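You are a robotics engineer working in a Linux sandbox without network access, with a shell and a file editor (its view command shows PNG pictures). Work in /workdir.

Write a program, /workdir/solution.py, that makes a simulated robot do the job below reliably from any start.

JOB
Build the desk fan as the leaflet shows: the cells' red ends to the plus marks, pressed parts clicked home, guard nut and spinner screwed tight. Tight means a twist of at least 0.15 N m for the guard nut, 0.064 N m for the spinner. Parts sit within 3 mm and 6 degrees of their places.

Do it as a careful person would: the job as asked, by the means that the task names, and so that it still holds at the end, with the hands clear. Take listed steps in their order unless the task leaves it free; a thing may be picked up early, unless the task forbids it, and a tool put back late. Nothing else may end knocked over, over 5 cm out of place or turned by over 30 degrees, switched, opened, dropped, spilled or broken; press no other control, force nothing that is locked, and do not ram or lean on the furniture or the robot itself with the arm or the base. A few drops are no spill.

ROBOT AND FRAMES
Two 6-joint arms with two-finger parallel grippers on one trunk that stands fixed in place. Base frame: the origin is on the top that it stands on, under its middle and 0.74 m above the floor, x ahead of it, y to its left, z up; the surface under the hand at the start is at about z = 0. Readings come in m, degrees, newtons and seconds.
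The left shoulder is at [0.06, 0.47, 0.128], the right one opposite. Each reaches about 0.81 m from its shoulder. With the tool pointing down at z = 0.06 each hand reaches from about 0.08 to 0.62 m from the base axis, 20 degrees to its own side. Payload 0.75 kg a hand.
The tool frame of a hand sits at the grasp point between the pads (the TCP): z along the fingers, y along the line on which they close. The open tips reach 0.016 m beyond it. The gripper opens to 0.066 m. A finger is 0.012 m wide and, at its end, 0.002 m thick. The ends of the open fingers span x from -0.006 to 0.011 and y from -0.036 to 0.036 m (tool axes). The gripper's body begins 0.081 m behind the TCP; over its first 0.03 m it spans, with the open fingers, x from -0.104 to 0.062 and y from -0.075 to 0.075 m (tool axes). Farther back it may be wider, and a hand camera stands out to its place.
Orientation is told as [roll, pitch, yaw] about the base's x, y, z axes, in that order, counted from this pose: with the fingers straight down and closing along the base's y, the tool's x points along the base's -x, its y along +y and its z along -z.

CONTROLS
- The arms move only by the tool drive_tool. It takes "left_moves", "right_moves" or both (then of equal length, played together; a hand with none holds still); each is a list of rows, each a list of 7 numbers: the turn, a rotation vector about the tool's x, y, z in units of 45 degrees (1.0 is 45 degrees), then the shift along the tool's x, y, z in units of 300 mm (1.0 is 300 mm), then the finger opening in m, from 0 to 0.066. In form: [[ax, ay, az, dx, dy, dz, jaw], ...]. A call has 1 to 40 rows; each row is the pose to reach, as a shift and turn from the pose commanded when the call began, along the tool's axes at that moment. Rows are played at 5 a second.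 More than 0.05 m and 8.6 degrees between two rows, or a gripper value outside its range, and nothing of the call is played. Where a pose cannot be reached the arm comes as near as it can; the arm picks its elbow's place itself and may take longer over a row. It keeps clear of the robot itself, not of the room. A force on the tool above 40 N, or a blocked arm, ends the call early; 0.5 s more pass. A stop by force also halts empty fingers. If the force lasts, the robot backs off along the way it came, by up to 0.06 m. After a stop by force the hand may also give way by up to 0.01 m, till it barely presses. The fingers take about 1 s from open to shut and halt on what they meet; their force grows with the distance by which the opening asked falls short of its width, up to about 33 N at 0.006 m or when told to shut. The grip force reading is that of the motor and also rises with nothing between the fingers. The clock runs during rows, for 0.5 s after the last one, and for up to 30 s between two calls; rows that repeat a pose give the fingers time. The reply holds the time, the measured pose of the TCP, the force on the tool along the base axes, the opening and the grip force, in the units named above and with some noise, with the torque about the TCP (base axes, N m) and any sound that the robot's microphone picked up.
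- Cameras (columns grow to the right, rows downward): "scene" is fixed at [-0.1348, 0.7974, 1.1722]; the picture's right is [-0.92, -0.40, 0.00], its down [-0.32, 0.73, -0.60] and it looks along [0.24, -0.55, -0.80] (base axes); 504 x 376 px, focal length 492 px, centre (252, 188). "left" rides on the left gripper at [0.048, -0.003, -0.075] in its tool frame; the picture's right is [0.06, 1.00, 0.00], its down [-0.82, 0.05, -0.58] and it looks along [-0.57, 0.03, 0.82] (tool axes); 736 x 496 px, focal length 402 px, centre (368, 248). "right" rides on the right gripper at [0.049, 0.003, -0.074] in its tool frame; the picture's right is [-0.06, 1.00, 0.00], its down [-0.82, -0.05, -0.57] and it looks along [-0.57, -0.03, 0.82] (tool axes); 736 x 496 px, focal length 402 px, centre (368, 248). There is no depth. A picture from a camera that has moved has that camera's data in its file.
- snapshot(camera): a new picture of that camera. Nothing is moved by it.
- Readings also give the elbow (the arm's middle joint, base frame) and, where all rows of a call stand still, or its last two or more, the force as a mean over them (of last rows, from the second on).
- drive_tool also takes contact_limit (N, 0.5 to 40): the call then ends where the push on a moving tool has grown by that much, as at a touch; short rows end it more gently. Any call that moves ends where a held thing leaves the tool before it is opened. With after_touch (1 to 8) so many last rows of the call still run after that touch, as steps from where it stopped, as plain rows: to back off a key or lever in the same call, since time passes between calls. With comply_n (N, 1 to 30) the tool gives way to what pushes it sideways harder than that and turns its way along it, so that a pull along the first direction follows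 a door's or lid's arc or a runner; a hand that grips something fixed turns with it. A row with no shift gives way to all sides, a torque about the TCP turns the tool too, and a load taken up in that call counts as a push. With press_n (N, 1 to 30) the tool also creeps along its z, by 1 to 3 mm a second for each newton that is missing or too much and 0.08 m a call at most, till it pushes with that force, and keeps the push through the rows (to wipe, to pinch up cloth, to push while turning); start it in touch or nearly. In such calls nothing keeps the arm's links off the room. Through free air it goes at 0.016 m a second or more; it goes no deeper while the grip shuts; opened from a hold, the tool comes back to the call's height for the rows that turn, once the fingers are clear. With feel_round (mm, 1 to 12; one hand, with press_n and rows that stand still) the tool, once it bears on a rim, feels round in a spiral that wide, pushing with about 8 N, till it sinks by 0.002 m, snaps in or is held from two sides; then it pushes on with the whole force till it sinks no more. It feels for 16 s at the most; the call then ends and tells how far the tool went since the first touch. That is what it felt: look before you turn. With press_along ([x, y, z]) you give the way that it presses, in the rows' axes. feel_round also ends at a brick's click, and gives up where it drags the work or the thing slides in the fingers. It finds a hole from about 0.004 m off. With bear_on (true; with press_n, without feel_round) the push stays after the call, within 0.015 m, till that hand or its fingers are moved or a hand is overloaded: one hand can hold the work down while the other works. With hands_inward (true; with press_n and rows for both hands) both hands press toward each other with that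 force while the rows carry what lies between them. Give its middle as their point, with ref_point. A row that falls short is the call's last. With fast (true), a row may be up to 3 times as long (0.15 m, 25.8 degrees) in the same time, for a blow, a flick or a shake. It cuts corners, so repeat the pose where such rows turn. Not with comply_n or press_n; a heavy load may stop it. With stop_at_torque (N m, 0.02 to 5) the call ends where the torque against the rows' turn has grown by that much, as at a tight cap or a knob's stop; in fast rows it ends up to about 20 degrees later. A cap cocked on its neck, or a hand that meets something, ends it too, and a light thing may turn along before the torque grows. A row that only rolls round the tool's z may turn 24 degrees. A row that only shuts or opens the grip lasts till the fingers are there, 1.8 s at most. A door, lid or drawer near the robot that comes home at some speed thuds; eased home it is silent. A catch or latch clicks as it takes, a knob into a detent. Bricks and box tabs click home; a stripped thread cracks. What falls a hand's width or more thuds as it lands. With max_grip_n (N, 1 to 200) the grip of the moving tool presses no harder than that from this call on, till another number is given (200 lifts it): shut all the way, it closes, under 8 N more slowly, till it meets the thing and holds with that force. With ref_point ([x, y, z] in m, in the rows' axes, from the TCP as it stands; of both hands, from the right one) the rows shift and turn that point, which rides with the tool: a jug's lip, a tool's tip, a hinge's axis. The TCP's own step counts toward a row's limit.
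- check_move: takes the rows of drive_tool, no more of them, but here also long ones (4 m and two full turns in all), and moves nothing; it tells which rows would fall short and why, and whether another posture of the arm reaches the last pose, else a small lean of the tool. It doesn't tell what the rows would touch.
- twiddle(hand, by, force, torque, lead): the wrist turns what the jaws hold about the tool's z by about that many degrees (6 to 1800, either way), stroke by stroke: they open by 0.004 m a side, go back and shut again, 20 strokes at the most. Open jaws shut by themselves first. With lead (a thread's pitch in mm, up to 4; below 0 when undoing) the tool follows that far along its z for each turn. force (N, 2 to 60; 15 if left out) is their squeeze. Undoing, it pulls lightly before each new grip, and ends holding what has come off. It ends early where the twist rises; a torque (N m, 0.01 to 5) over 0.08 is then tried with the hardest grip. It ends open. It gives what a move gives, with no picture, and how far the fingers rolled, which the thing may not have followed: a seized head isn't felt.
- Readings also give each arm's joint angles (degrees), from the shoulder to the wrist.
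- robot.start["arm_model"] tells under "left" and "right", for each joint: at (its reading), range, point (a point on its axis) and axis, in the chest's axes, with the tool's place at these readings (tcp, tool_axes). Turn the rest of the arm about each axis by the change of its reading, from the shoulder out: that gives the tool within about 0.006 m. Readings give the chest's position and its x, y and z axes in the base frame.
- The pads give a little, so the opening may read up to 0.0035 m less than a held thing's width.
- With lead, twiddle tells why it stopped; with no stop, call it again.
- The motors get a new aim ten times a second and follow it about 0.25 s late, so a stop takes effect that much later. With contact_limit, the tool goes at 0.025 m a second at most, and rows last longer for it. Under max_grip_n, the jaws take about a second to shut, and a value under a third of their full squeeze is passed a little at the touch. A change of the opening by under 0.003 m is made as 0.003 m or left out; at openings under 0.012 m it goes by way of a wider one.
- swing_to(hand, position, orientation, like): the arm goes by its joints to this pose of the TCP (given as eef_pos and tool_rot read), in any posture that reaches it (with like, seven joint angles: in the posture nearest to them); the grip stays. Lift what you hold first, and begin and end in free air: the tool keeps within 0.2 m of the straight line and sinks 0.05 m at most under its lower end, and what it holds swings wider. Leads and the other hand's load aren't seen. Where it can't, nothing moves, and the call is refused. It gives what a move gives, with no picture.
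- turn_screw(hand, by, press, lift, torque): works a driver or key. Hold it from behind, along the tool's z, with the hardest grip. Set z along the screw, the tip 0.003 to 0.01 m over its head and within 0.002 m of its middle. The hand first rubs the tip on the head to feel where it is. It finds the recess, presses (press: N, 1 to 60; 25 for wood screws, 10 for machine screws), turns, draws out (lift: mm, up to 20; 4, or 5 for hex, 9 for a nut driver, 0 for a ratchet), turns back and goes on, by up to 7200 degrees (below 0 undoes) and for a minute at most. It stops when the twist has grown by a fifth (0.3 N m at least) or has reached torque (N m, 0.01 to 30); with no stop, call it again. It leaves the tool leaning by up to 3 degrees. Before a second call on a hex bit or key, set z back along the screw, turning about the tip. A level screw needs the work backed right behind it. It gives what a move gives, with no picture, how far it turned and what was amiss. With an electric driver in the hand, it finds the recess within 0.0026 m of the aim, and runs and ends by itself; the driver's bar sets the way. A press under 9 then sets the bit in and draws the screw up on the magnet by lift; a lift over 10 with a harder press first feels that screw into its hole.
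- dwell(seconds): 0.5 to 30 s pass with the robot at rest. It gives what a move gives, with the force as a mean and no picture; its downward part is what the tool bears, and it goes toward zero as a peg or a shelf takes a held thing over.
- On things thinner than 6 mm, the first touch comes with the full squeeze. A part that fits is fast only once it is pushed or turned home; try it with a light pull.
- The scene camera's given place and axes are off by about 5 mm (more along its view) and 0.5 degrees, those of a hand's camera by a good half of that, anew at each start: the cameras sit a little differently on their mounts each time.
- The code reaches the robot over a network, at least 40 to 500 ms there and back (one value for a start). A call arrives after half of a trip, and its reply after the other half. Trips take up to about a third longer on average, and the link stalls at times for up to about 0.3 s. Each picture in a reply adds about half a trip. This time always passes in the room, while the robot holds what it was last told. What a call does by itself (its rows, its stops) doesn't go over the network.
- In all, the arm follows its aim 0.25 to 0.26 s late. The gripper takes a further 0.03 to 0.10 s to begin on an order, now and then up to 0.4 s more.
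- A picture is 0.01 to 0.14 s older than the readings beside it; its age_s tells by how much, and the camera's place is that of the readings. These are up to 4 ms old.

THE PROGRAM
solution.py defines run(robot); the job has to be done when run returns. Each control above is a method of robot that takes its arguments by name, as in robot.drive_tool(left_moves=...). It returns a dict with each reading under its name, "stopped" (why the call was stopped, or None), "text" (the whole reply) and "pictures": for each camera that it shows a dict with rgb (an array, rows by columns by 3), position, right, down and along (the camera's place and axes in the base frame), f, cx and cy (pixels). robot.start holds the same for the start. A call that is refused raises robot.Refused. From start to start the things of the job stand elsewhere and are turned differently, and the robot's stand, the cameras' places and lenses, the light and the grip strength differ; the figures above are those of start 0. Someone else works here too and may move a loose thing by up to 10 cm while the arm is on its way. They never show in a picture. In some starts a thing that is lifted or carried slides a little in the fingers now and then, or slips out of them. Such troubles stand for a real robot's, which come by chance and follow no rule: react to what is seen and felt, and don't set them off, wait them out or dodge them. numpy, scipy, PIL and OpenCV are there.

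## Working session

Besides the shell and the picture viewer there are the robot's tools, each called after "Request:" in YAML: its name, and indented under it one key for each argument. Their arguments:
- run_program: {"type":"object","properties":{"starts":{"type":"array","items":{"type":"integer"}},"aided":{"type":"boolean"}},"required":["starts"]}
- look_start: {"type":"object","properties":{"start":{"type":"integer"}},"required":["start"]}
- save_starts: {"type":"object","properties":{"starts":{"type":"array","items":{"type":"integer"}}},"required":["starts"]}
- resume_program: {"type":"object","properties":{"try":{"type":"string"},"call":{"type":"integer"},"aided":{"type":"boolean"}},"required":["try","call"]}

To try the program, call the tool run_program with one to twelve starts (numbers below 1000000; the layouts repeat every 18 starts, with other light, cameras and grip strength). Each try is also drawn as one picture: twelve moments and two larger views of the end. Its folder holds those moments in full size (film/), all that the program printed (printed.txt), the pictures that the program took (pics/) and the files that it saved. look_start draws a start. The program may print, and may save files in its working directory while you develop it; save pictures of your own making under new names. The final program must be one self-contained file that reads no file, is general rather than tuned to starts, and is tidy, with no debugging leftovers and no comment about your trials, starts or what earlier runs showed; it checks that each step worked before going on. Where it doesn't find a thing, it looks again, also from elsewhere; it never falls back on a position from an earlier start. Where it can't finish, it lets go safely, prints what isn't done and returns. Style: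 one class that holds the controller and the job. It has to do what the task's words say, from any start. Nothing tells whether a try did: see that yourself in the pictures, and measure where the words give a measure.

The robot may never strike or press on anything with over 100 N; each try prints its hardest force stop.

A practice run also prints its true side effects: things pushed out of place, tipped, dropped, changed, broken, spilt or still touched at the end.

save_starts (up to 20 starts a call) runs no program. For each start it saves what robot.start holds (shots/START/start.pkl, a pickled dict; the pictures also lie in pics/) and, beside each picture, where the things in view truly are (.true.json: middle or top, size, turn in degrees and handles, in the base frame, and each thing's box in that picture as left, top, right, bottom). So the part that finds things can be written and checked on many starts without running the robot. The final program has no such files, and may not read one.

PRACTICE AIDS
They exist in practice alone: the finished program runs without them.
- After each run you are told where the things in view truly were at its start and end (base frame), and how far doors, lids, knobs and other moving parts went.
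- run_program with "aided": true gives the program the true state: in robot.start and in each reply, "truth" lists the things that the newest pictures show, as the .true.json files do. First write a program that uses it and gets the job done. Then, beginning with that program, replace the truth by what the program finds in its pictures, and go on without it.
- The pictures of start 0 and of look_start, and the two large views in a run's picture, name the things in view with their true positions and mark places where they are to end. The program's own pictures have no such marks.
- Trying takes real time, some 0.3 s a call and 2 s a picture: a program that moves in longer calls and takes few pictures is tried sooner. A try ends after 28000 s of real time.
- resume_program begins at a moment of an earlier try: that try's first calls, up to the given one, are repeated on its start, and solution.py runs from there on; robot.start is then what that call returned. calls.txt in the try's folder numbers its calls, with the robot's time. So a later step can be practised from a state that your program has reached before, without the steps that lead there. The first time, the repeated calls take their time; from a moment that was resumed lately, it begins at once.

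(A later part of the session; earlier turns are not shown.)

```bash
cd /workdir; cat src/10_geometry.py src/20_solids.py src/30_parts.py
```

```text
"""Builds the desk fan with two arms, guided by the hand cameras.

Lengths are in mm and angles in degrees, unless a name says otherwise. A pose is a 4 x 4 matrix.
"""
from contextlib import suppress
from itertools import chain, product
from types import SimpleNamespace

import cv2
import numpy as np
from scipy.spatial import ConvexHull
from scipy.spatial.transform import Rotation

# ---------------------------------------------------------------- poses

UP = np.array([0.0, 0.0, 1.0])


def pose(rot=None, at=(0, 0, 0)):
    out = np.eye(4)
    if rot is not None:
        out[:3, :3] = rot
    out[:3, 3] = at
    return out


def shift(x=0.0, y=0.0, z=0.0):
    return pose(at=(x, y, z))


def spin(vector):
    """The turn given by a rotation vector."""
    return pose(cv2.Rodrigues(np.radians(np.asarray(vector, float)))[0])


def rot_x(angle):
    return spin((angle, 0, 0))


def rot_y(angle):
    return spin((0, angle, 0))


def rot_z(angle):
    return spin((0, 0, angle))


def inverse(t):
    return pose(t[:3, :3].T, -t[:3, :3].T @ t[:3, 3])


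def carry(t, points):
    return np.asarray(points, float) @ t[:3, :3].T + t[:3, 3]


def turn_of(t):
    axis = np.array([t[2, 1] - t[1, 2], t[0, 2] - t[2, 0], t[1, 0] - t[0, 1]]) / 2
    cosine = (t[0, 0] + t[1, 1] + t[2, 2] - 1) / 2
    if cosine < -0.99:
        return np.degrees(Rotation.from_matrix(t[:3, :3]).as_rotvec())
    return np.degrees(axis / np.sinc(np.arctan2(norm(axis), cosine) / np.pi))


def twist_of(t):
    """A pose as six numbers: its shift and its rotation vector."""
    return np.concatenate([t[:3, 3], turn_of(t)])


def from_twist(six):
    return pose(spin(six[3:])[:3, :3], six[:3])


def yaw_of(t):
    return np.degrees(np.arctan2(t[1, 0] - t[0, 1], t[0, 0] + t[1, 1]))


def bearing(vector):
    return np.degrees(np.arctan2(vector[1], vector[0]))


def tilt_of(t):
    return np.degrees(np.arccos(np.clip(t[2, 2], -1, 1)))


def adjoint(t):
    """Carries a small twist from the frame t to the frame in which t is given."""
    out, (x, y, z) = np.zeros((6, 6)), np.radians(t[:3, 3])
    out[:3, :3] = out[3:, 3:] = t[:3, :3]
    out[:3, 3:] = np.array([[0, -z, y], [z, 0, -x], [-y, x, 0]]) @ t[:3, :3]
    return out


def upright(t, z=0.0):
    return shift(*t[:2, 3], z) @ rot_z(yaw_of(t))


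def raised(t, height):
    return shift(z=height) @ t


def wrap(angle, period=360.0):
    return (angle + period / 2) % period - period / 2


def unit(vectors):
    vectors = np.asarray(vectors, float)
    return vectors / np.maximum(np.linalg.norm(vectors, axis=-1, keepdims=True), 1e-9)


def ramp(value, zero, one):
    return np.clip((value - zero) / (one - zero), 0, 1)


def norm(vector):
    return float(np.linalg.norm(vector))


# ---------------------------------------------------------------- solids
# A shape holds what a camera can see of a thing (edge samples, limbs of round faces) and what
# hides other things (convex hulls, tubes). An edge sample is a row of: point, tangent, the normals
# of the two faces that meet there, 1 if it shows as a crease, and the colour.

ANY, PALE, DARK, BLUE, RED, TEAL, ORANGE, MAT = range(8)
SAMPLE_STEP = 1.0


def shape(*pieces, edges=(), limbs=(), hulls=(), tubes=()):
    def stack(own, name, width):
        return np.vstack([np.reshape(own, (-1, width))] + [getattr(p, name) for p in pieces])
    edges = stack(edges, "edges", 14)
    middle = (edges[:, :3].min(0) + edges[:, :3].max(0)) / 2 if len(edges) else np.zeros(3)
    return SimpleNamespace(edges=edges, limbs=stack(limbs, "limbs", 7), tubes=stack(tubes, "tubes", 6),
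                           hulls=list(hulls) + [h for p in pieces for h in p.hulls], middle=middle,
                           size=np.linalg.norm(edges[:, :3] - middle, axis=1).max(initial=0))


def placed(piece, t):
    """The piece at another pose. Round faces and tubes only stand a pose that keeps z."""
    edges, limbs, tubes = piece.edges.copy(), piece.limbs.copy(), piece.tubes.copy()
    edges[:, :3] = carry(t, edges[:, :3])
    edges[:, 3:12] = (edges[:, 3:12].reshape(-1, 3) @ t[:3, :3].T).reshape(-1, 9)
    for rows, heights in ((limbs, [3, 5]), (tubes, [4, 5])):
        rows[:, :2] = rows[:, :2] @ t[:2, :2].T + t[:2, 3]
        rows[:, heights] += t[2, 3]
    return shape(edges=edges, limbs=limbs, tubes=tubes, hulls=[h @ inverse(t) for h in piece.hulls])


def repeated(piece, count):
    return shape(*[placed(piece, rot_z(360 * k / count)) for k in range(count)])


def line(start, end, normal_a=UP, normal_b=UP, colour=PALE, crease=True):
    start, end = np.array(start, float), np.array(end, float)
    count = max(1, int(norm(end - start) / SAMPLE_STEP))
    along = (np.arange(count)[:, None] + 0.5) / count
    rest = np.r_[unit(end - start), unit(normal_a), unit(normal_b), crease, colour]
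    return shape(edges=np.c_[start + along * (end - start), np.tile(rest, (count, 1))])


def rectangle(x0, x1, y0, y1, z):
    return [(x0, y0, z), (x1, y0, z), (x1, y1, z), (x0, y1, z)]


def outline(corners, colour=ANY):
    """The border of a flat mark that faces up."""
    return shape(*[line(a, b, colour=colour) for a, b in zip(corners, corners[1:] + corners[:1])])


def opening(x0, x1, y0, y1, z, slope=90.0, above=0.0):
    """The rim of a rectangular hole whose walls fall at `slope` below it and at `above` over it."""
    corners = np.array(rectangle(x0, x1, y0, y1, z), float)
    sides = []
    for a, b in zip(corners, np.roll(corners, -1, 0)):
        inward = np.cross(UP, unit(b - a))
        upper, lower = (UP * np.cos(s) + inward * np.sin(s) for s in np.radians([above, slope]))
        sides.append(line(a, b, upper, lower))
    return shape(*sides)


def solid(points, colour=PALE, seen=True, hides=True):
    """The convex hull of the points."""
    hull = ConvexHull(np.array(points, float))
    sides = []
    for face, (corners, others) in enumerate(zip(hull.simplices, hull.neighbors)):
        for k, other in enumerate(others):
            a, b = hull.equations[face, :3], hull.equations[other, :3]
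            if seen and other > face and a @ b < 0.9999:
                sides.append(line(*hull.points[np.delete(corners, k)], a, b, colour, a @ b < 0.88))
    planes = np.unique(np.round(hull.equations, 4), axis=0)
    return shape(*sides, hulls=[planes] if hides else [])


def box(x0, x1, y0, y1, z0, z1, **look):
    return solid(rectangle(x0, x1, y0, y1, z0) + rectangle(x0, x1, y0, y1, z1), **look)


def lathe(profile, colour=PALE, hides=True):
    """A body of revolution about z. The (radius, z) profile runs up its outside."""
    profile = np.array(profile, float)
    steps = unit(np.diff(profile, axis=0))
    normals = np.c_[steps[:, 1], -steps[:, 0]]
    rings, limbs, tubes = [], [], []
    for (radius, z), a, b in zip(profile[1:-1], normals[:-1], normals[1:]):
        angle = np.linspace(0, 2 * np.pi, max(8, int(2 * np.pi * radius / SAMPLE_STEP)), endpoint=False)
        c, s, one = np.cos(angle), np.sin(angle), np.ones_like(angle)
        rings.append(np.c_[radius * c, radius * s, z * one, -s, c, 0 * one, a[0] * c, a[0] * s, a[1] * one,
                           b[0] * c, b[0] * s, b[1] * one, (a @ b < 0.88) * one, colour * one])
    bore = profile[:, 0].min()
    for low, high, normal in zip(profile[:-1], profile[1:], normals):
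        if normal[0] > 0.3:
            limbs.append([0, 0, *low, *high, colour])
            if hides:
                tubes.append([0, 0, bore, min(low[0], high[0]), low[1], high[1]])
    return shape(edges=np.vstack(rings), limbs=limbs, tubes=tubes)


def limb_samples(limbs, eye):
    """Edge samples along the lines where the round faces turn away from the eye."""
    rows = [np.zeros((0, 14))]
    for x, y, r0, z0, r1, z1, colour in limbs:
        length = np.hypot(r1 - r0, z1 - z0)
        outward, upward = (z1 - z0) / length, (r0 - r1) / length
        cosine = (r0 - upward * (eye[2] - z0) / outward) / max(np.hypot(eye[0] - x, eye[1] - y), 1e-6)
        if abs(cosine) >= 1 or length < SAMPLE_STEP:
            continue
        along = ((np.arange(int(length / SAMPLE_STEP)) + 0.5) / int(length / SAMPLE_STEP))[:, None]
        for sign in (-1, 1):
            angle = np.arctan2(eye[1] - y, eye[0] - x) + sign * np.arccos(cosine)
            radial = np.array([np.cos(angle), np.sin(angle), 0])
            low, high = (x, y, z0) + r0 * radial, (x, y, z1) + r1 * radial
            normal, toward = outward * radial + upward * UP, 0.01 * unit(eye - low)
            rest = np.r_[unit(high - low), normal + toward, normal - toward, 0, colour]
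            rows.append(np.c_[low + along * (high - low), np.tile(rest, (len(along), 1))])
    return np.vstack(rows)


def hidden(piece, points, eye, grow=-0.15):
    """Which of the points the piece, grown by a margin, hides from the eye."""
    rays = eye - points
    covered = np.zeros(len(points), bool)
    toward = eye - piece.middle
    if not len(points) or toward @ toward - (unit(rays) @ toward).max() ** 2 > (piece.size + 5) ** 2:
        return covered
    for planes in piece.hulls:
        start = planes[:, :3] @ points.T + planes[:, 3:] - grow
        rate = planes[:, :3] @ rays.T
        cross = -start / np.where(np.abs(rate) < 1e-9, 1e-9, rate)
        enter = np.where(rate <= -1e-9, cross, 0).max(0)
        leave = np.where(rate > -1e-9, cross, 1).min(0)
        covered |= np.maximum(enter, 0) < np.minimum(leave, 1)
    rise = np.where(np.abs(rays[:, 2]) < 1e-9, 1e-9, rays[:, 2])
    flat = np.maximum((rays[:, :2] ** 2).sum(1), 1e-9)
    for x, y, inner, outer, z0, z1 in piece.tubes:
        ends = np.clip(np.sort([(z0 - grow - points[:, 2]) / rise, (z1 + grow - points[:, 2]) / rise], 0), 0, 1)
        start = points[:, :2] - (x, y)
        nearest = np.clip(-(start * rays[:, :2]).sum(1) / flat, *ends)
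        first, last, least = (np.hypot(*(start + t[:, None] * rays[:, :2]).T) for t in (*ends, nearest))
        covered |= (ends[0] < ends[1]) & (least < outer + grow) & (np.maximum(first, last) > inner - grow)
    return covered


# ---------------------------------------------------------------- the kit
# Each part's frame has its origin under its middle and z up, as it stands on the mat and in the fan.

def rounded(half_x, half_y, corner, z):
    return [(sx * (half_x - corner + corner * np.cos(a)), sy * (half_y - corner + corner * np.sin(a)), z)
            for sx in (1, -1) for sy in (1, -1) for a in np.linspace(0, np.pi / 2, 6)]


def trimmed(piece, keep):
    """The piece with only those edge samples for which keep(x, y, z) holds."""
    piece.edges = piece.edges[keep(*piece.edges[:, :3].T)]
    return piece


def post(*steps, colour=PALE, base=0.0):
    """Round steps of (radius, top), one upon the other."""
    profile = [(0, base)]
    for radius, top in steps:
        profile += [(radius, profile[-1][1]), (radius, top)]
    return lathe(profile + [(0, profile[-1][1])], colour)


def ring(inner, outer, z0, z1, colour=PALE):
    return lathe([(inner, z0 + 1), (inner, z0), (outer, z0), (outer, z1), (inner, z1), (inner, z0 + 1)], colour)


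def puck(radius, height, chamfer, colour):
    return lathe([(0, 0), (radius, 0), (radius, height - chamfer), (radius - chamfer, height), (0, height)], colour)


def foot_shape():
    top = 19.6
    plate = solid(rounded(62.0, 68.0, 10.3, 2.2) + rounded(62.0, 68.0, 10.3, top), hides=False)
    walls = [box(*b, 2, top, seen=False) for b in
             ((-62, -37.8, -58, 58), (37.8, 62, -58, 58), (-52, 52, -68, -57.3), (-52, 52, -2.6, 68))]
    marks = [outline(rectangle(x0, x1, y - half, y + half, 8.7))
             for y in (-43.4, -16.4) for x0, x1, half in ((2.6, 21.3, 6.9), (-18.0, -6.9, 1.1))]
    socket = shape(box(-16.2, 16.2, -12.2, 12.2, top, 33.5, hides=False), opening(-11.2, 11.2, -7.2, 7.2, 32.0, 90, 50),
                   repeated(shape(box(11.2, 16.2, -12.2, 12.2, top, 33, seen=False),
                                  box(-16.2, 16.2, 7.2, 12.2, top, 33, seen=False)), 2))
    return shape(plate, *walls, opening(-37.8, 37.8, -57.3, -2.6, top), *marks, placed(socket, shift(0, 33.0)),
                 placed(post((2.8, 28.7), base=top, colour=ANY), shift(48.0, 54.0)))


def cell_shape():
    def barrel(x0, x1, colour):
        angles = np.linspace(0, 2 * np.pi, 28, endpoint=False)
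        return solid([(x, 9.0 * np.cos(a), 9.0 + 9.0 * np.sin(a)) for x in (x0, x1) for a in angles], colour)

    def terminal(x, radius):
        corners = [(radius * np.cos(a), radius * np.sin(a), 0) for a in np.linspace(0, 2 * np.pi, 28, endpoint=False)]
        return placed(outline(corners), shift(x, 0, 9) @ rot_y(90 * np.sign(x)))
    band = 23.1
    red = barrel(band, 31.0, RED)
    red.edges[red.edges[:, 0] < band + 1e-3, 13] = ANY
    return shape(trimmed(barrel(-31.9, band, BLUE), lambda x, y, z: x < band - 1e-3), red,
                 terminal(-32.3, 6.3), terminal(31.2, 5.1))


def lid_shape():
    return box(-39.7, 39.7, -29.3, 29.3, 4.6, 18.0)


def yoke_shape():
    low, high, fork = 14.8, 21.3, 45.7
    prongs = [trimmed(box(26.9, 34.9, *sorted((4.2 * s, 10.9 * s)), fork, 58.6), lambda x, y, z: z > fork + 1e-3)
              for s in (1, -1)]
    arm = trimmed(box(26.9, 34.9, -10.9, 10.9, high, fork),
                  lambda x, y, z: ((z < fork - 1e-3) | (np.abs(y) < 4)) & ((z > high + 1e-3) | (x < 28)))
    bar = trimmed(box(-34.9, 34.9, -10.9, 10.9, low, high), lambda x, y, z: (z < high - 1e-3) | (np.abs(x) < 26))
    return shape(box(-11.2, 11.2, -6.7, 6.7, 0, low), bar, repeated(shape(arm, *prongs), 2))


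def pod_shape():
    return shape(lathe([(0, 0), (22.3, 0), (25.9, 8.5), (25.9, 43.5), (24.9, 44.4), (0, 44.4)]),
                 repeated(box(25, 36.9, -4.0, 4.0, 19.4, 28.5), 2), box(-11.0, 11.0, -14.0, 14.0, 44.4, 46.3),
                 post((10.8, 58.3), base=46.3), post((2.5, 87.4), base=58.3, colour=ANY))


def back_guard_shape():
    ear = shape(trimmed(box(65, 84.7, -8.9, 8.9, 27.0, 31.7), lambda x, y, z: x > 66),
                placed(post((3.5, 35.2), (2.5, 43.7), base=31.7), shift(76.9)))
    return shape(ring(62.7, 66.0, 15.6, 31.7), lathe([(15, 0), (26.7, 0), (26.7, 2.7), (15, 2.7)]),
                 opening(-11.2, 11.2, -14.2, 14.2, 2.7), repeated(ear, 2))


def front_guard_shape():
    return shape(ring(62.9, 66.1, 0, 12.0), post((18.9, 35.3), (4.7, 40.6), base=23.9),
                 repeated(placed(ring(3.7, 8.6, 0, 4.0), shift(77.0)), 2))


def propeller_hub():
    return lathe([(2.5, 19), (2.5, 0), (14.0, 0), (14.0, 19.7), (2.5, 19.7), (2.5, 19)], TEAL)


def propeller_shape():
    corners = np.array([(10.3, 10.1, 1.1), (29.2, 39.0, 0.9), (20.9, 50.4, 3.8), (9.0, 55.1, 6.3), (-4.0, 55.7, 8.4),
                        (-16.8, 53.2, 10.1), (-28.0, 46.8, 11.1), (-34.6, 34.6, 12.0), (-29.1, 34.5, 11.8),
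                        (-20.0, 29.1, 11.9), (-13.5, 21.8, 11.8), (-6.9, 11.8, 11.9)])
    blade = [line(a, b, *(unit(np.cross(b - a, UP)) / 50 + s * UP for s in (1, -1)), TEAL)
             for a, b in zip(corners, corners[1:])]
    return shape(propeller_hub(), repeated(shape(*blade, solid(corners - 1.5 * UP, seen=False)), 3))


def knob_shape():
    return puck(11.0, 13.7, 1.2, DARK)


def nut_shape():
    return lathe([(11.2, 1), (11.2, 0), (19.1, 0), (19.1, 10.5), (12.3, 10.5), (11.2, 9.3), (11.2, 1)])


def spinner_shape():
    return puck(11.1, 16.0, 1.3, PALE)


def clip_shape():
    return puck(7.5, 14.0, 1.2, ORANGE)


def cap_shape():
    return puck(18.9, 9.9, 1.3, TEAL)


def block(half_x, half_y, top, corner=0.0, at=(0, 0)):
    """A bound of something, for keeping clear of it: an upright prism with round corners."""
    return [*at, half_x, half_y, corner, top]


def disc(radius, top, at=(0, 0)):
    return block(radius, radius, top, radius, at)


def distances(blocks, t, points):
    """How far each point is from the nearest of the blocks, which stand at the pose t."""
    local = carry(inverse(t), points)[:, None]
    beyond = np.abs(local[..., :2] - blocks[:, :2]) - blocks[:, 2:4] + blocks[:, 4:5]
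    flat = np.linalg.norm(np.maximum(beyond, 0), axis=2) + np.minimum(beyond.max(2), 0) - blocks[:, 4]
    beyond = np.stack([flat, local[..., 2] - blocks[:, 5]], -1)
    return (np.linalg.norm(np.maximum(beyond, 0), axis=2) + np.minimum(beyond.max(2), 0)).min(1)


def rim_points(blocks, step=12.0):
    """Points round the outline of the blocks, at their base."""
    points = []
    for x, y, half_x, half_y, corner, _ in blocks:
        angles = np.linspace(0, 2 * np.pi, 4 * int(np.ceil(max(half_x, half_y) * 1.6 / step)), endpoint=False)
        outward = np.c_[np.cos(angles), np.sin(angles)]
        square = np.clip(outward * 1.42, -1, 1) * (half_x - corner, half_y - corner)
        points.append(np.c_[(x, y) + square + corner * outward, 0 * angles])
    return np.vstack(points)


def grips(width, z, yaws=(0, 180), at=(0, 0), cost=0.0):
    """Ways to hold a part: how wide it is there, and where the middle of the finger tips lies."""
    return [SimpleNamespace(width=width, tips=shift(*at, z) @ rot_z(yaw) @ DOWN, cost=cost) for yaw in yaws]


def kind(piece, colour, blocks, period, holds, seats=(), entry=0.0, top=None, parent="foot", probes=(),
         clicks=False, force=3, spring=0.0, thread=None, stall=5.0, opening=12.0):
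    """What is known of a kind of part.

    period: the turn after which it looks the same (0 if round); seats: its poses in the foot's frame;
    entry: how far over its seat it first meets the fan; stall: how far over it a light push may leave it;
    top: the gap and the height of fingers that press on it; probes: telling places and their colours;
    force: the hardest push in N that it gets while it is held; spring: how far a spring at its -x end has to give;
    thread: its pitch and the twist in N m that it is tightened to; opening: how far the fingers open to leave it."""
    blocks = np.array(blocks, float)
    radius = (np.hypot(*(np.abs(blocks[:, :2]) + blocks[:, 2:4] - blocks[:, 4:5]).T) + blocks[:, 4]).max()
    return SimpleNamespace(shape=piece, built=piece, colour=colour, blocks=blocks, period=period, grips=holds,
                           seats=seats, entry=entry, top=top, parent=parent, probes=probes, clicks=clicks, force=force,
                           spring=spring, thread=thread, stall=stall, opening=opening, turns=range(0, 360, period or 20),
                           count=max(len(seats), 1), height=blocks[:, 5].max(), radius=radius,
                           core=blocks[0, 2:4].min(), rim=rim_points(blocks))


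def on_axis(z, x=0.0):
    return shift(x, 33, z)


DOWN = np.diag([-1.0, 1.0, -1.0, 1.0])
TIPS = shift(3, 0, 17)
ALL_ROUND = range(0, 360, 20)
CRADLE = 4.0
KIT = {
    "foot": kind(foot_shape(), PALE, [block(62, 68, 20, 10), block(17, 13, 34, at=(0, 33)), disc(4, 30, (48, 54))], 360,
                 grips(24.4, 23, at=(0, 33))),
    "cell": kind(cell_shape(), BLUE, [block(33, 9.2, 18)], 360, grips(18.2, 7),
                 [shift(0, -43.5, 11), shift(0, -16.5, 11)], 11, (7, 17.2), clicks=True, force=15, spring=0.9, stall=8,
                 opening=5, probes=[((27.5, 0, 16), RED), ((-24, 0, 16), BLUE)]),
    "lid": kind(lid_shape(), PALE, [block(40, 29.5, 19)], 180, grips(59, 10),
                [shift(0, -30, 15)], 7, (20, 18), clicks=True, force=23, probes=[((0, 0, 18), PALE)]),
    "knob": kind(knob_shape(), DARK, [disc(11, 14)], 0, grips(22, 6, ALL_ROUND),
                 [shift(48, 54, 22)], 10, (4, 13.7), clicks=True, force=23, probes=[((0, 4, 14), DARK)]),
    "yoke": kind(yoke_shape(), PALE, [block(35, 11, 59)], 180, grips(21.6, 15),
                 [on_axis(21)], 16, (4, 21.3), clicks=True, force=27, stall=7),
    "pod": kind(pod_shape(), PALE, [disc(26, 45), block(37, 4, 27), disc(11, 88)], 180,
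                grips(52, 28) + grips(52, 28, (30, 150, 210, 330), cost=4),
                [on_axis(47.8)], 15, (38, 44.4), "yoke", clicks=True, force=27, stall=7),
    "back guard": kind(back_guard_shape(), PALE, [disc(66, 32), block(85, 9, 45)], 180,
                       grips(3.2, 20, at=(0, 64.4)) + grips(3.2, 20, at=(0, -64.4)),
                       [on_axis(91.3)], 15, (38, 2.7), "pod", stall=3.5, probes=[((0, 0, 1), MAT)]),
    "nut": kind(nut_shape(), PALE, [disc(19, 11)], 0, grips(38, 3, ALL_ROUND),
                [on_axis(94.3)], 14, (28, 10.5), "pod", thread=(1.25, 0.17), stall=10, opening=10),
    "propeller": kind(propeller_shape(), TEAL, [disc(16, 20), disc(57, 13)], 120, grips(28, 12.5, range(52, 360, 60)),
                      [on_axis(108.3)], 28, (16, 19.7), "pod", stall=6),
    "spinner": kind(spinner_shape(), PALE, [disc(11, 16)], 0, grips(22, 6, ALL_ROUND),
                    [on_axis(127.9)], 9, (4, 16), "pod", thread=(0.84, 0.09), stall=7, opening=10,
                    probes=[((0, 0, 16), PALE)]),
    "front guard": kind(front_guard_shape(), PALE, [disc(66, 30), disc(19, 42), block(86, 9, 5)], 180,
                        grips(37.8, 30) + grips(37.8, 30, (20, 160, 200, 340), cost=2),
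                        [on_axis(123.0)], 14, (20, 35.3), "back guard", stall=2.5, probes=[((0, 10, 35), PALE)]),
    "clip": kind(clip_shape(), ORANGE, [disc(7.5, 14)], 0, grips(15, 6, ALL_ROUND),
                 [on_axis(127.2, 77), on_axis(127.2, -77)], 9, None, "back guard", clicks=True, stall=5.5),
    "cap": kind(cap_shape(), TEAL, [disc(19, 10)], 0, grips(38, 2.5, ALL_ROUND),
                [on_axis(158.8)], 7, (10, 9.9), "front guard", clicks=True, force=23, probes=[((0, 0, 10), TEAL)]),
}
for kind_name, kind_of_part in KIT.items():
    kind_of_part.name = kind_name
# Once on its shaft the propeller may turn, so only its hub is looked for, and its blades may hide anything.
KIT["propeller"].built = shape(propeller_hub(), tubes=[(0, 0, 14, 56, 1, 12)])
```

```bash
cd /workdir; cat src/40_vision.py src/45_search.py
```

```text
# ---------------------------------------------------------------- pictures
# A view is a picture with its lens and the pose of its camera (x right, y down, z along).
# A body is a shape with a pose; `free` says whether a fit may move it.

def body(piece, t, free=True, seen=True, grow=-0.15):
    return SimpleNamespace(shape=piece, pose=t, free=free, seen=seen, grow=grow)


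def make_view(picture, balance=(1, 1, 1)):
    """The view in a picture, its colours multiplied by the white balance. Blown highlights stay white."""
    axes = np.column_stack([picture["right"], picture["down"], picture["along"]])
    camera = pose(Rotation.from_matrix(axes).as_matrix(), 1000 * np.asarray(picture["position"]))
    raw = cv2.GaussianBlur(np.asarray(picture["rgb"], np.float32), (0, 0), 0.6)
    image = raw * np.float32(balance)
    image = np.minimum(image + ramp(raw, 235, 252) * (image.max(2, keepdims=True) - image), 255)
    return SimpleNamespace(image=image, focal=picture["f"], pose=camera, read=camera.copy(), free=True, mask=None,
                           centre=np.array([picture["cx"], picture["cy"]]) - 0.5, responses={}, classes=None)


def colour_scores(rgb):
    """How well each colour class, along a new last axis, suits the pixels: 0 to 1."""
    r, g, b = (np.log(rgb[..., k] + 12.0) for k in range(3))
    top = rgb.max(-1)
    green = np.minimum(g - r, 1.6 * (g - b) + 0.04)
    spread = np.maximum(np.maximum(r, g), b) - np.minimum(np.minimum(r, g), b)
    plain = ramp(spread, 0.42, 0.25) * ramp(green, 0.22, 0.10)
    return np.stack([np.ones_like(top),
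                     plain * ramp(top, 35, 60),
                     np.maximum(plain * ramp(top, 170, 120), ramp(top, 70, 45) * ramp(green, 0.5, 0.25)),
                     ramp(b - g, 0.15, 0.3) * ramp(b - r, 0.25, 0.45),
                     ramp(r - g, 0.4, 0.65) * ramp(g - b, 0.4, 0.25),
                     ramp(b - r, 0.2, 0.4) * ramp(np.abs(b - g - 0.03), 0.22, 0.12),
                     np.maximum(ramp(r - g, 0.12, 0.3), ramp(rgb[..., 0], 235, 250)) * ramp(g - b, 0.2, 0.4),
                     ramp(green, 0.10, 0.22)], -1)


def project(view, points):
    local = carry(inverse(view.pose), points)
    return view.focal * local[..., :2] / np.maximum(local[..., 2:], 1.0) + view.centre


def cast(view, pixels, z=0.0):
    """Where the rays through the pixels meet the level z."""
    pixels = np.asarray(pixels, float)
    rays = np.concatenate([(pixels - view.centre) / view.focal, np.ones_like(pixels[..., :1])], -1)
    rays = rays @ view.pose[:3, :3].T
    return view.pose[:3, 3] + rays * ((z - view.pose[2, 3]) / np.minimum(rays[..., 2:], -0.05))


def visible_edges(view, item, others, most=500, border=3):
    """The body's edge samples that the view should show, with where they lie in the picture."""
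    to_camera = inverse(view.pose) @ item.pose
    eye = inverse(to_camera)[:3, 3]
    rows = np.vstack([item.shape.edges, limb_samples(item.shape.limbs, eye)])
    sight = unit(eye - rows[:, :3])
    facing = np.c_[(rows[:, 6:9] * sight).sum(1), (rows[:, 9:12] * sight).sum(1)]
    contour = (facing[:, 0] > 0) != (facing[:, 1] > 0)
    local = carry(to_camera, rows[:, :3])
    pixels = view.focal * local[:, :2] / np.maximum(local[:, 2:], 1.0) + view.centre
    size = np.array(view.image.shape[1::-1])
    keep = contour | ((facing.min(1) > 0.08) & (rows[:, 12] > 0))
    keep &= (local[:, 2] > 15) & (pixels > border).all(1) & (pixels < size - 1 - border).all(1)
    keep &= np.abs((rows[:, 3:6] * sight).sum(1)) < 0.96
    index = np.flatnonzero(keep)
    if view.mask is not None and border >= 0:
        index = index[view.mask[pixels[index, 1].astype(int), pixels[index, 0].astype(int)] == 0]
    if len(index) > 2 * most:
        index = index[np.linspace(0, len(index) - 1, 2 * most).astype(int)]
    index = index[~hidden(item.shape, rows[index, :3] + 0.3 * sight[index], eye)]
    for other in others:
        if other is not item and len(index):
            to_other = inverse(other.pose) @ item.pose
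            points = carry(to_other, rows[index, :3] + 0.3 * sight[index])
            index = index[~hidden(other.shape, points, carry(to_other, eye), other.grow)]
    if len(index) > most:
        index = index[np.linspace(0, len(index) - 1, most).astype(int)]
    rows, local = rows[index], local[index]
    across = np.cross(local, rows[:, 3:6] @ to_camera[:3, :3].T)
    outward = ((rows[:, 6:9] + rows[:, 9:12]) @ to_camera[:3, :3].T * across).sum(1)
    normals = unit(across[:, :2]) * np.where(outward < 0, -1, 1)[:, None]
    return SimpleNamespace(points=rows[:, :3], pixels=pixels[index], normals=normals, contour=contour[index],
                           colours=rows[:, 13].astype(int), index=index)


def edge_candidates(view, samples, reach, best=4):
    """For each sample the steps in colour near it: their offsets along its normal and their worth."""
    step = 0.5 if reach <= 6 else 1.0
    side = int(round(2 / step))
    offsets = np.arange(-reach - 3, reach + 3.01, step)
    tangents = samples.normals[:, ::-1] * (1, -1)
    grid = (samples.pixels[:, None] + offsets[:, None] * samples.normals[:, None]).astype(np.float32)
    strip = sum(cv2.remap(view.image, grid + (k * tangents[:, None]).astype(np.float32), None, cv2.INTER_LINEAR,
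                          borderMode=cv2.BORDER_REPLICATE) for k in (-2, -1, 0, 1, 2)) / 5
    gap = int(round(1 / step))
    before, after = np.roll(strip, gap, 1), np.roll(strip, -gap, 1)
    slope = np.linalg.norm(after - before, axis=2)
    strength = slope / np.sqrt((before + after).mean(2) / 200 + 0.25)
    left, right = np.roll(slope, 1, 1), np.roll(slope, -1, 1)
    peak = (slope > left) & (slope >= right) & (np.abs(offsets) <= reach)
    fine = offsets + step * 0.5 * (left - right) / np.minimum(left + right - 2 * slope, -1e-6)
    suits = np.take_along_axis(colour_scores(strip), samples.colours[:, None, None], 2)[..., 0]
    inside, outside = np.roll(suits, side, 1), np.roll(suits, -side, 1)
    plain = (samples.colours == ANY)[:, None]
    fitting = np.where(samples.contour[:, None] & ~plain, inside * (1 - 0.5 * outside), 0.6 * inside * outside)
    worth = peak * fitting * ramp(strength, 4, 10) * (0.3 + 0.7 * ramp(strength, 8, 45))
    order = np.argsort(-worth, axis=1)[:, :best]
    return np.take_along_axis(np.where(peak, fine, 0), order, 1), np.take_along_axis(worth, order, 1)


def measure(view, item, others, reach, most=500):
    samples = visible_edges(view, item, others, most)
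    if len(samples.points) < 4:
        return None
    offsets, samples.worth = edge_candidates(view, samples, reach)
    samples.targets = (samples.pixels * samples.normals).sum(1)[:, None] + offsets
    samples.view, samples.body = view, item
    return samples


def misfit(samples, blur):
    """Each sample's distance in pixels to the edge it most likely belongs to, and its weight."""
    pixels = project(samples.view, carry(samples.body.pose, samples.points))
    gaps = samples.targets - (pixels * samples.normals).sum(1)[:, None]
    likely = samples.worth * np.exp(-0.5 * (gaps / blur) ** 2)
    sharp = likely ** 2
    return (sharp * gaps).sum(1) / (sharp.sum(1) + 1e-12), likely.max(1) / (likely.max(1) + 0.25)


def sensitivities(samples):
    """How the samples move in the picture with small twists of their body and of the camera."""
    view = samples.view
    to_camera = inverse(view.pose) @ samples.body.pose
    local = carry(to_camera, samples.points)
    depth = local[:, 2:]
    pull = view.focal / depth * np.c_[samples.normals, -(samples.normals * local[:, :2]).sum(1) / depth[:, 0]]
    own = pull @ to_camera[:3, :3]
    return (np.c_[own, np.radians(np.cross(samples.points, own))],
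            -np.c_[pull, np.radians(np.cross(local, pull))])


def tie(first, second, expected, sigmas, about=None):
    """A belief that `second`, seen from `first` (None: the base), has the expected pose.

    The six sigmas hold in the frame `about`, which is given in the axes of `second`."""
    return SimpleNamespace(first=first, second=second, expected=expected, sigmas=np.asarray(sigmas, float),
                           about=np.eye(4) if about is None else about)


def fit(pairs, ties, others=(), reaches=(12, 6, 3), most=500):
    """Moves the free views and bodies until the edges of each (view, body) pair match the picture.

    Each pair's quality, the share of its samples that lie on an edge, comes back in a list."""
    nodes = [n for pair in pairs for n in pair] + [n for t in ties for n in (t.first, t.second) if n is not None]
    free = list({id(n): n for n in nodes if n.free}.values())
    slot = {id(n): slice(6 * k, 6 * k + 6) for k, n in enumerate(free)}
    others = list({id(b): b for b in [b for _, b in pairs] + list(others)}.values())
    found = []
    for reach in reaches:
        found = [measure(view, item, others, reach, most) for view, item in pairs]
        for blur in np.maximum(reach * np.array([0.7, 0.55, 0.4, 0.3, 0.24, 0.2]), 0.6):
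            matrix, vector = 1e-4 * np.eye(6 * len(free)), np.zeros(6 * len(free))
            terms = []
            for samples in filter(None, found):
                gaps, weights = misfit(samples, blur)
                scale = np.sqrt(weights) / (1.0 + 1.5 * blur)
                terms.append((gaps, scale, zip((samples.body, samples.view), sensitivities(samples))))
            for t in ties:
                between = (t.second.pose if t.first is None else inverse(t.first.pose) @ t.second.pose) @ t.about
                slopes = ((t.second, adjoint(inverse(t.about))), (t.first, -adjoint(inverse(between))))
                terms.append((-twist_of(inverse(t.expected @ t.about) @ between), 1 / t.sigmas, slopes))
            for gaps, scale, slopes in terms:
                rows = np.zeros((len(gaps), len(vector)))
                for node, slope in slopes:
                    if id(node) in slot:
                        rows[:, slot[id(node)]] += slope * scale[:, None]
                matrix += rows.T @ rows
                vector += rows.T @ (gaps * scale)
            change = np.linalg.solve(matrix, vector)
            for node in free:
                node.pose = node.pose @ from_twist(change[slot[id(node)]])
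    for node in free:
        node.doubt = np.linalg.inv(matrix)[slot[id(node)], slot[id(node)]]
    return [quality(samples) for samples in found]


def quality(samples):
    if samples is None:
        return SimpleNamespace(share=0.0, outline=0.0, count=0, samples=None)
    weights = misfit(samples, 1.0)[1] > 0.3
    return SimpleNamespace(share=weights.mean(), count=len(weights), samples=samples,
                           outline=(weights & samples.contour).sum() / max(samples.contour.sum(), 1))


def edge_responses(view, colour, scale):
    """A coarse map, for each of 16 directions, of where that colour ends toward that direction."""
    if (colour, scale) not in view.responses:
        small = cv2.resize(view.image, None, fx=1 / scale, fy=1 / scale, interpolation=cv2.INTER_AREA)
        level = colour_scores(small)[..., colour].astype(np.float32)
        if colour == PALE:
            level = level * (0.4 + 0.6 * small.mean(2) / 200)
        slopes = [cv2.Sobel(level, cv2.CV_32F, *order) / 4 for order in ((1, 0), (0, 1))]
        size, heading = np.hypot(*slopes), np.arctan2(-slopes[1], -slopes[0])
        size = ramp(size, 0.04, 0.35)
        if view.mask is not None:
            size = size * (cv2.resize(view.mask, small.shape[1::-1], interpolation=cv2.INTER_AREA) == 0)
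        maps = [size * np.maximum(np.cos(heading - k * np.pi / 8), 0) ** 6 for k in range(16)]
        view.responses[colour, scale] = np.stack([
            cv2.GaussianBlur(cv2.dilate(np.uint8(255 * m), np.ones((3, 3))), (0, 0), 0.8) for m in maps])
    return view.responses[colour, scale]


def best_shift(view, item, others, reach, scale=2, most=120):
    """The shift in pixels that lays the body's contours best on the picture, and how well."""
    samples = visible_edges(view, item, others, 4 * most)
    index = np.flatnonzero(samples.contour & (samples.colours != ANY))
    if len(index) < 12:
        return np.zeros(2), 0.0
    index = index[np.linspace(0, len(index) - 1, min(most, len(index))).astype(int)]
    span = int(np.ceil(reach / scale))
    total = np.zeros((2 * span + 1, 2 * span + 1), np.float32)
    for k in index:
        heading = int(np.round(np.arctan2(*samples.normals[k, ::-1]) * 8 / np.pi)) % 16
        level = edge_responses(view, samples.colours[k], scale)[heading]
        x, y = ((samples.pixels[k] + 0.5) / scale).astype(int)
        x0, y0 = max(x - span, 0), max(y - span, 0)
        patch = level[y0:y + span + 1, x0:x + span + 1]
        total[y0 - y + span:, x0 - x + span:][:patch.shape[0], :patch.shape[1]] += patch
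    row, column = np.unravel_index(total.argmax(), total.shape)
    return (np.array([column, row]) - span) * float(scale), float(total.max()) / 255 / len(index)


# ---------------------------------------------------------------- searching

WORK_AREA = np.array([(-50, -522), (690, 522)])


def classes_of(view):
    """Each pixel's colour class. What is neither mat nor coloured counts as pale."""
    if view.classes is None:
        scores = colour_scores(view.image)
        scores[..., [ANY, DARK]], scores[..., PALE] = 0, 0.45
        view.classes = scores.argmax(2).astype(np.uint8)
        mat = (view.classes == MAT) & (view.mask == 0)
        view.level = np.median(view.image[..., 1][mat]) if mat.any() else 100.0
    return view.classes


def pixels_in_view(view, points):
    """The rows and columns of the points, and which of them the view shows."""
    columns, rows = np.round(project(view, points)).astype(int).T
    height, width = view.mask.shape
    shown = (rows >= 0) & (rows < height) & (columns >= 0) & (columns < width)
    shown &= (points - view.pose[:3, 3]) @ view.pose[:3, 2] > 15
    at = np.where(shown, rows, 0), np.where(shown, columns, 0)
    return at, shown & (view.mask[at] == 0)


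def cover(view, things, margin=3):
    """The pixels that the things may hide."""
    mask = np.zeros(view.mask.shape, np.uint8)
    for thing in things:
        for bound in thing.kind.blocks:
            rim = rim_points([bound])
            points = carry(thing.pose, np.vstack([rim, rim + UP * bound[5]]))
            points = points[(points - view.pose[:3, 3]) @ view.pose[:3, 2] > 15]
            if len(points) > 2:
                corners = np.round(np.clip(project(view, points), -5000, 5000)).astype(np.int32)
                cv2.fillConvexPoly(mask, cv2.convexHull(corners), 1)
    return cv2.dilate(mask, np.ones((2 * margin + 1, 2 * margin + 1)))


def seeds(view, colour, known):
    """The middles of the patches of a colour that nothing known explains: (pixel, radius), the widest first."""
    classes = classes_of(view)
    patches = classes == colour
    if colour == PALE:
        _, holes, stats, _ = cv2.connectedComponentsWithStats(np.uint8(~patches & (view.mask == 0)), connectivity=4)
        patches = patches | (stats[holes, cv2.CC_STAT_AREA] < 900 * (view.focal / view.pose[2, 3]) ** 2)
    patches = np.uint8(patches & (view.mask == 0) & (cover(view, known) == 0))
    depth = cv2.distanceTransform(np.pad(patches, 1), cv2.DIST_L2, 5)[1:-1, 1:-1]
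    rows, columns = np.nonzero((depth > 3) & (depth == cv2.dilate(depth, np.ones((7, 7)))))
    found = []
    for k in np.argsort(-depth[rows, columns]):
        pixel = np.array([columns[k], rows[k]])
        if all(norm(pixel - other) > 1.2 * radius + 3 for other, radius in found):
            found.append((pixel, depth[rows[k], columns[k]]))
    return found


def mat_round(view, point, radius):
    """The share of a circle round the point on which the mat shows."""
    at, shown = pixels_in_view(view, point + rim_points(np.array([disc(radius, 0)]), radius / 6))
    return ((classes_of(view)[at] == MAT) & shown).sum() / max(shown.sum(), 8)


def shows_probes(view, sort, t):
    """Whether the telling places of a part at this pose have their colours."""
    for point, colour in sort.probes:
        at, shown = pixels_in_view(view, carry(t, point + rim_points(np.array([disc(2, 0)]), 2)))
        seen, bright = classes_of(view)[at], view.image[at].max(1) / view.level
        right = {DARK: (seen == PALE) & (bright < 1.25), PALE: (seen == PALE) & (bright > 1.0)}.get(colour, seen == colour)
        if shown.all() and right.mean() < 0.25:
            return False
    return True


def free_standing(view, samples):
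    """The share of the contour that has the mat, or something as dark, right beside it."""
    beside = (samples.pixels + 4 * samples.normals)[samples.contour]
    columns, rows = np.clip(np.round(beside).astype(int), 0, np.array(view.mask.shape[::-1]) - 1).T
    return np.mean((classes_of(view)[rows, columns] == MAT) | (view.image[rows, columns].max(1) < view.level))


def slide(view, item, others, reach):
    """Shifts a body over the mat, by so many pixels at most, to where it matches the picture best."""
    middle = carry(item.pose, item.shape.middle)
    pixels, worth = best_shift(view, item, others, reach)
    item.pose = shift(*cast(view, project(view, middle) + pixels, middle[2]) - middle) @ item.pose
    return worth


def settle(view, sort, item, others):
    """Fits a part that stands on the mat. Its pose comes back as the camera's reading has it."""
    level = item.pose[2, 3]
    ties = [tie(None, item, upright(item.pose, level), (40, 40, 0.3, 0.1, 0.1, 30 if sort.period else 0.1)),
            tie(None, view, view.read, view.sigmas)]
    found = fit([(view, item)], ties, others, (10, 6, 3) if view.sigmas[3:].max() < 1 else (16, 12, 8, 5, 3))[0]
    found.kind, found.pose = sort, upright(view.read @ inverse(view.pose) @ item.pose, level)
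    found.good = (found.count > 25 and found.share > 0.5 and found.outline > 0.7
                  and shows_probes(view, sort, item.pose))
    found.score = found.good * (found.share + found.outline - 1.1)
    found.sighting = sighting(found.samples) if found.good and found.share > 0.6 and found.count > 60 else None
    view.pose = view.read.copy()
    return found


def try_kind(view, sort, point, scale, others):
    """The best fit of a kind of part near a point, or None. The view has `scale` pixels to a mm there."""
    starts = []
    for yaw in np.arange(0, sort.period or 1, 15):
        item = body(sort.shape, shift(*point[:2]) @ rot_z(yaw))
        starts.append((slide(view, item, others, scale * (8 + sort.radius - 0.8 * sort.core)), item))
    starts.sort(key=lambda start: -start[0])
    least = max(0.3 if sort.period else 0.65, 0.7 * starts[0][0])
    fits = [settle(view, sort, item, others) for worth, item in starts[:4 if sort.period == 360 else 2] if worth > least]
    fits = [f for f in fits if f.good and shown_share(view, f) > 0.6 and free_standing(view, f.samples) > 0.4]
    return max(fits, key=lambda found: found.score, default=None)


def shown_share(view, thing):
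    return pixels_in_view(view, carry(thing.pose, thing.kind.shape.edges[::5, :3]))[1].mean()


def mat_beside(view, t):
    """How much mat shows along the two sides of a cell: none if it lies in its cradle."""
    at, shown = pixels_in_view(view, carry(t, [(x, y, 4) for x in (-15, -5, 5, 15) for y in (-14, 14)]))
    return ((classes_of(view)[at] == MAT) & shown).sum() / max(shown.sum(), 1)


def hunt(view, names, known):
    """The parts of the named kinds that the view shows, beside those that are known."""
    finds = []
    for colour in {PALE if KIT[name].colour == DARK else KIT[name].colour for name in names}:
        for pixel, radius in seeds(view, colour, known):
            others = [body(thing.kind.shape, thing.pose, free=False, grow=1.5) for thing in known + finds]
            if finds and cover(view, finds)[pixel[1], pixel[0]]:
                continue
            fits = []
            for name in names:
                sort = KIT[name]
                point = cast(view, pixel, min(sort.blocks[0, 5] / 2, 20))
                scale = view.focal / carry(inverse(view.pose), point)[2]
                if ((PALE if sort.colour == DARK else sort.colour) == colour and scale > 0.6
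                        and 0.55 * sort.core - 1 < radius / scale < 1.4 * sort.core + 3
                        and (WORK_AREA[0] < point[:2]).all() and (point[:2] < WORK_AREA[1]).all()
                        and mat_round(view, point, 1.1 * sort.radius + 6) > 0.4):
                    fits.append(try_kind(view, sort, point, scale, others))
            if any(fits):
                finds.append(max(filter(None, fits), key=lambda found: found.score))
    return finds


# ---------------------------------------------------------------- the mat
# A grid notes where bare mat has been seen, and where something that is not a part has covered it.

CELL = 3.0
GRID = np.stack(np.meshgrid(np.arange(0, 720, CELL), np.arange(-561, 561, CELL), 0.0, indexing="ij"), -1)[:, :, 0]


def read_mat(view, known):
    """The cells that the view shows bare, and those that it shows covered by something unknown."""
    at, shown = pixels_in_view(view, GRID.reshape(-1, 3))
    shown &= np.linalg.norm(GRID.reshape(-1, 3) - view.pose[:3, 3], axis=1) < 650
    shown &= cover(view, known, 5)[at] == 0
    mat = classes_of(view)[at] == MAT
    return (shown & mat).reshape(GRID.shape[:2]), (shown & ~mat).reshape(GRID.shape[:2])


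def wedge(front, right, left):
    """The planes round the leaflet's stand, whose face leans back from its front edge."""
    return np.array([[-0.81, 0, 0.59, 0.81 * front], [0, 1, 0, -left], [0, -1, 0, right], [0, 0, 1, -270]])


def find_leaflet(covered):
    """The front, right and left bounds of the one large thing at the far side, or None."""
    middle = (GRID[..., 0] > 330) & (GRID[..., 0] < 680) & (np.abs(GRID[..., 1]) < 420)
    whole = cv2.morphologyEx(np.uint8(covered & middle), cv2.MORPH_CLOSE, np.ones((15, 15)))
    cells = GRID[cv2.morphologyEx(whole, cv2.MORPH_OPEN, np.ones((21, 21))) > 0]
    if len(cells) < 1500:
        return None
    cells = cells[cells[:, 0] < cells[:, 0].min() + 60]
    return cells[:, 0].min(), cells[:, 1].min(), cells[:, 1].max()


def find_fixtures(covered):
    """The low things on the mat that are no parts."""
    count, labels, stats, _ = cv2.connectedComponentsWithStats(cv2.morphologyEx(np.uint8(covered), cv2.MORPH_OPEN, np.ones((5, 5))))
    fixtures = []
    for label in range(1, count):
        middle, size, angle = cv2.minAreaRect(GRID[labels == label][:, :2].astype(np.float32))
        if max(size) < 130:
            bounds = np.array([block(*(np.array(size) + CELL) / 2, 12)])
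            sort = SimpleNamespace(blocks=bounds, rim=rim_points(bounds))
            fixtures.append(SimpleNamespace(kind=sort, pose=shift(*middle) @ rot_z(angle)))
    return fixtures
```

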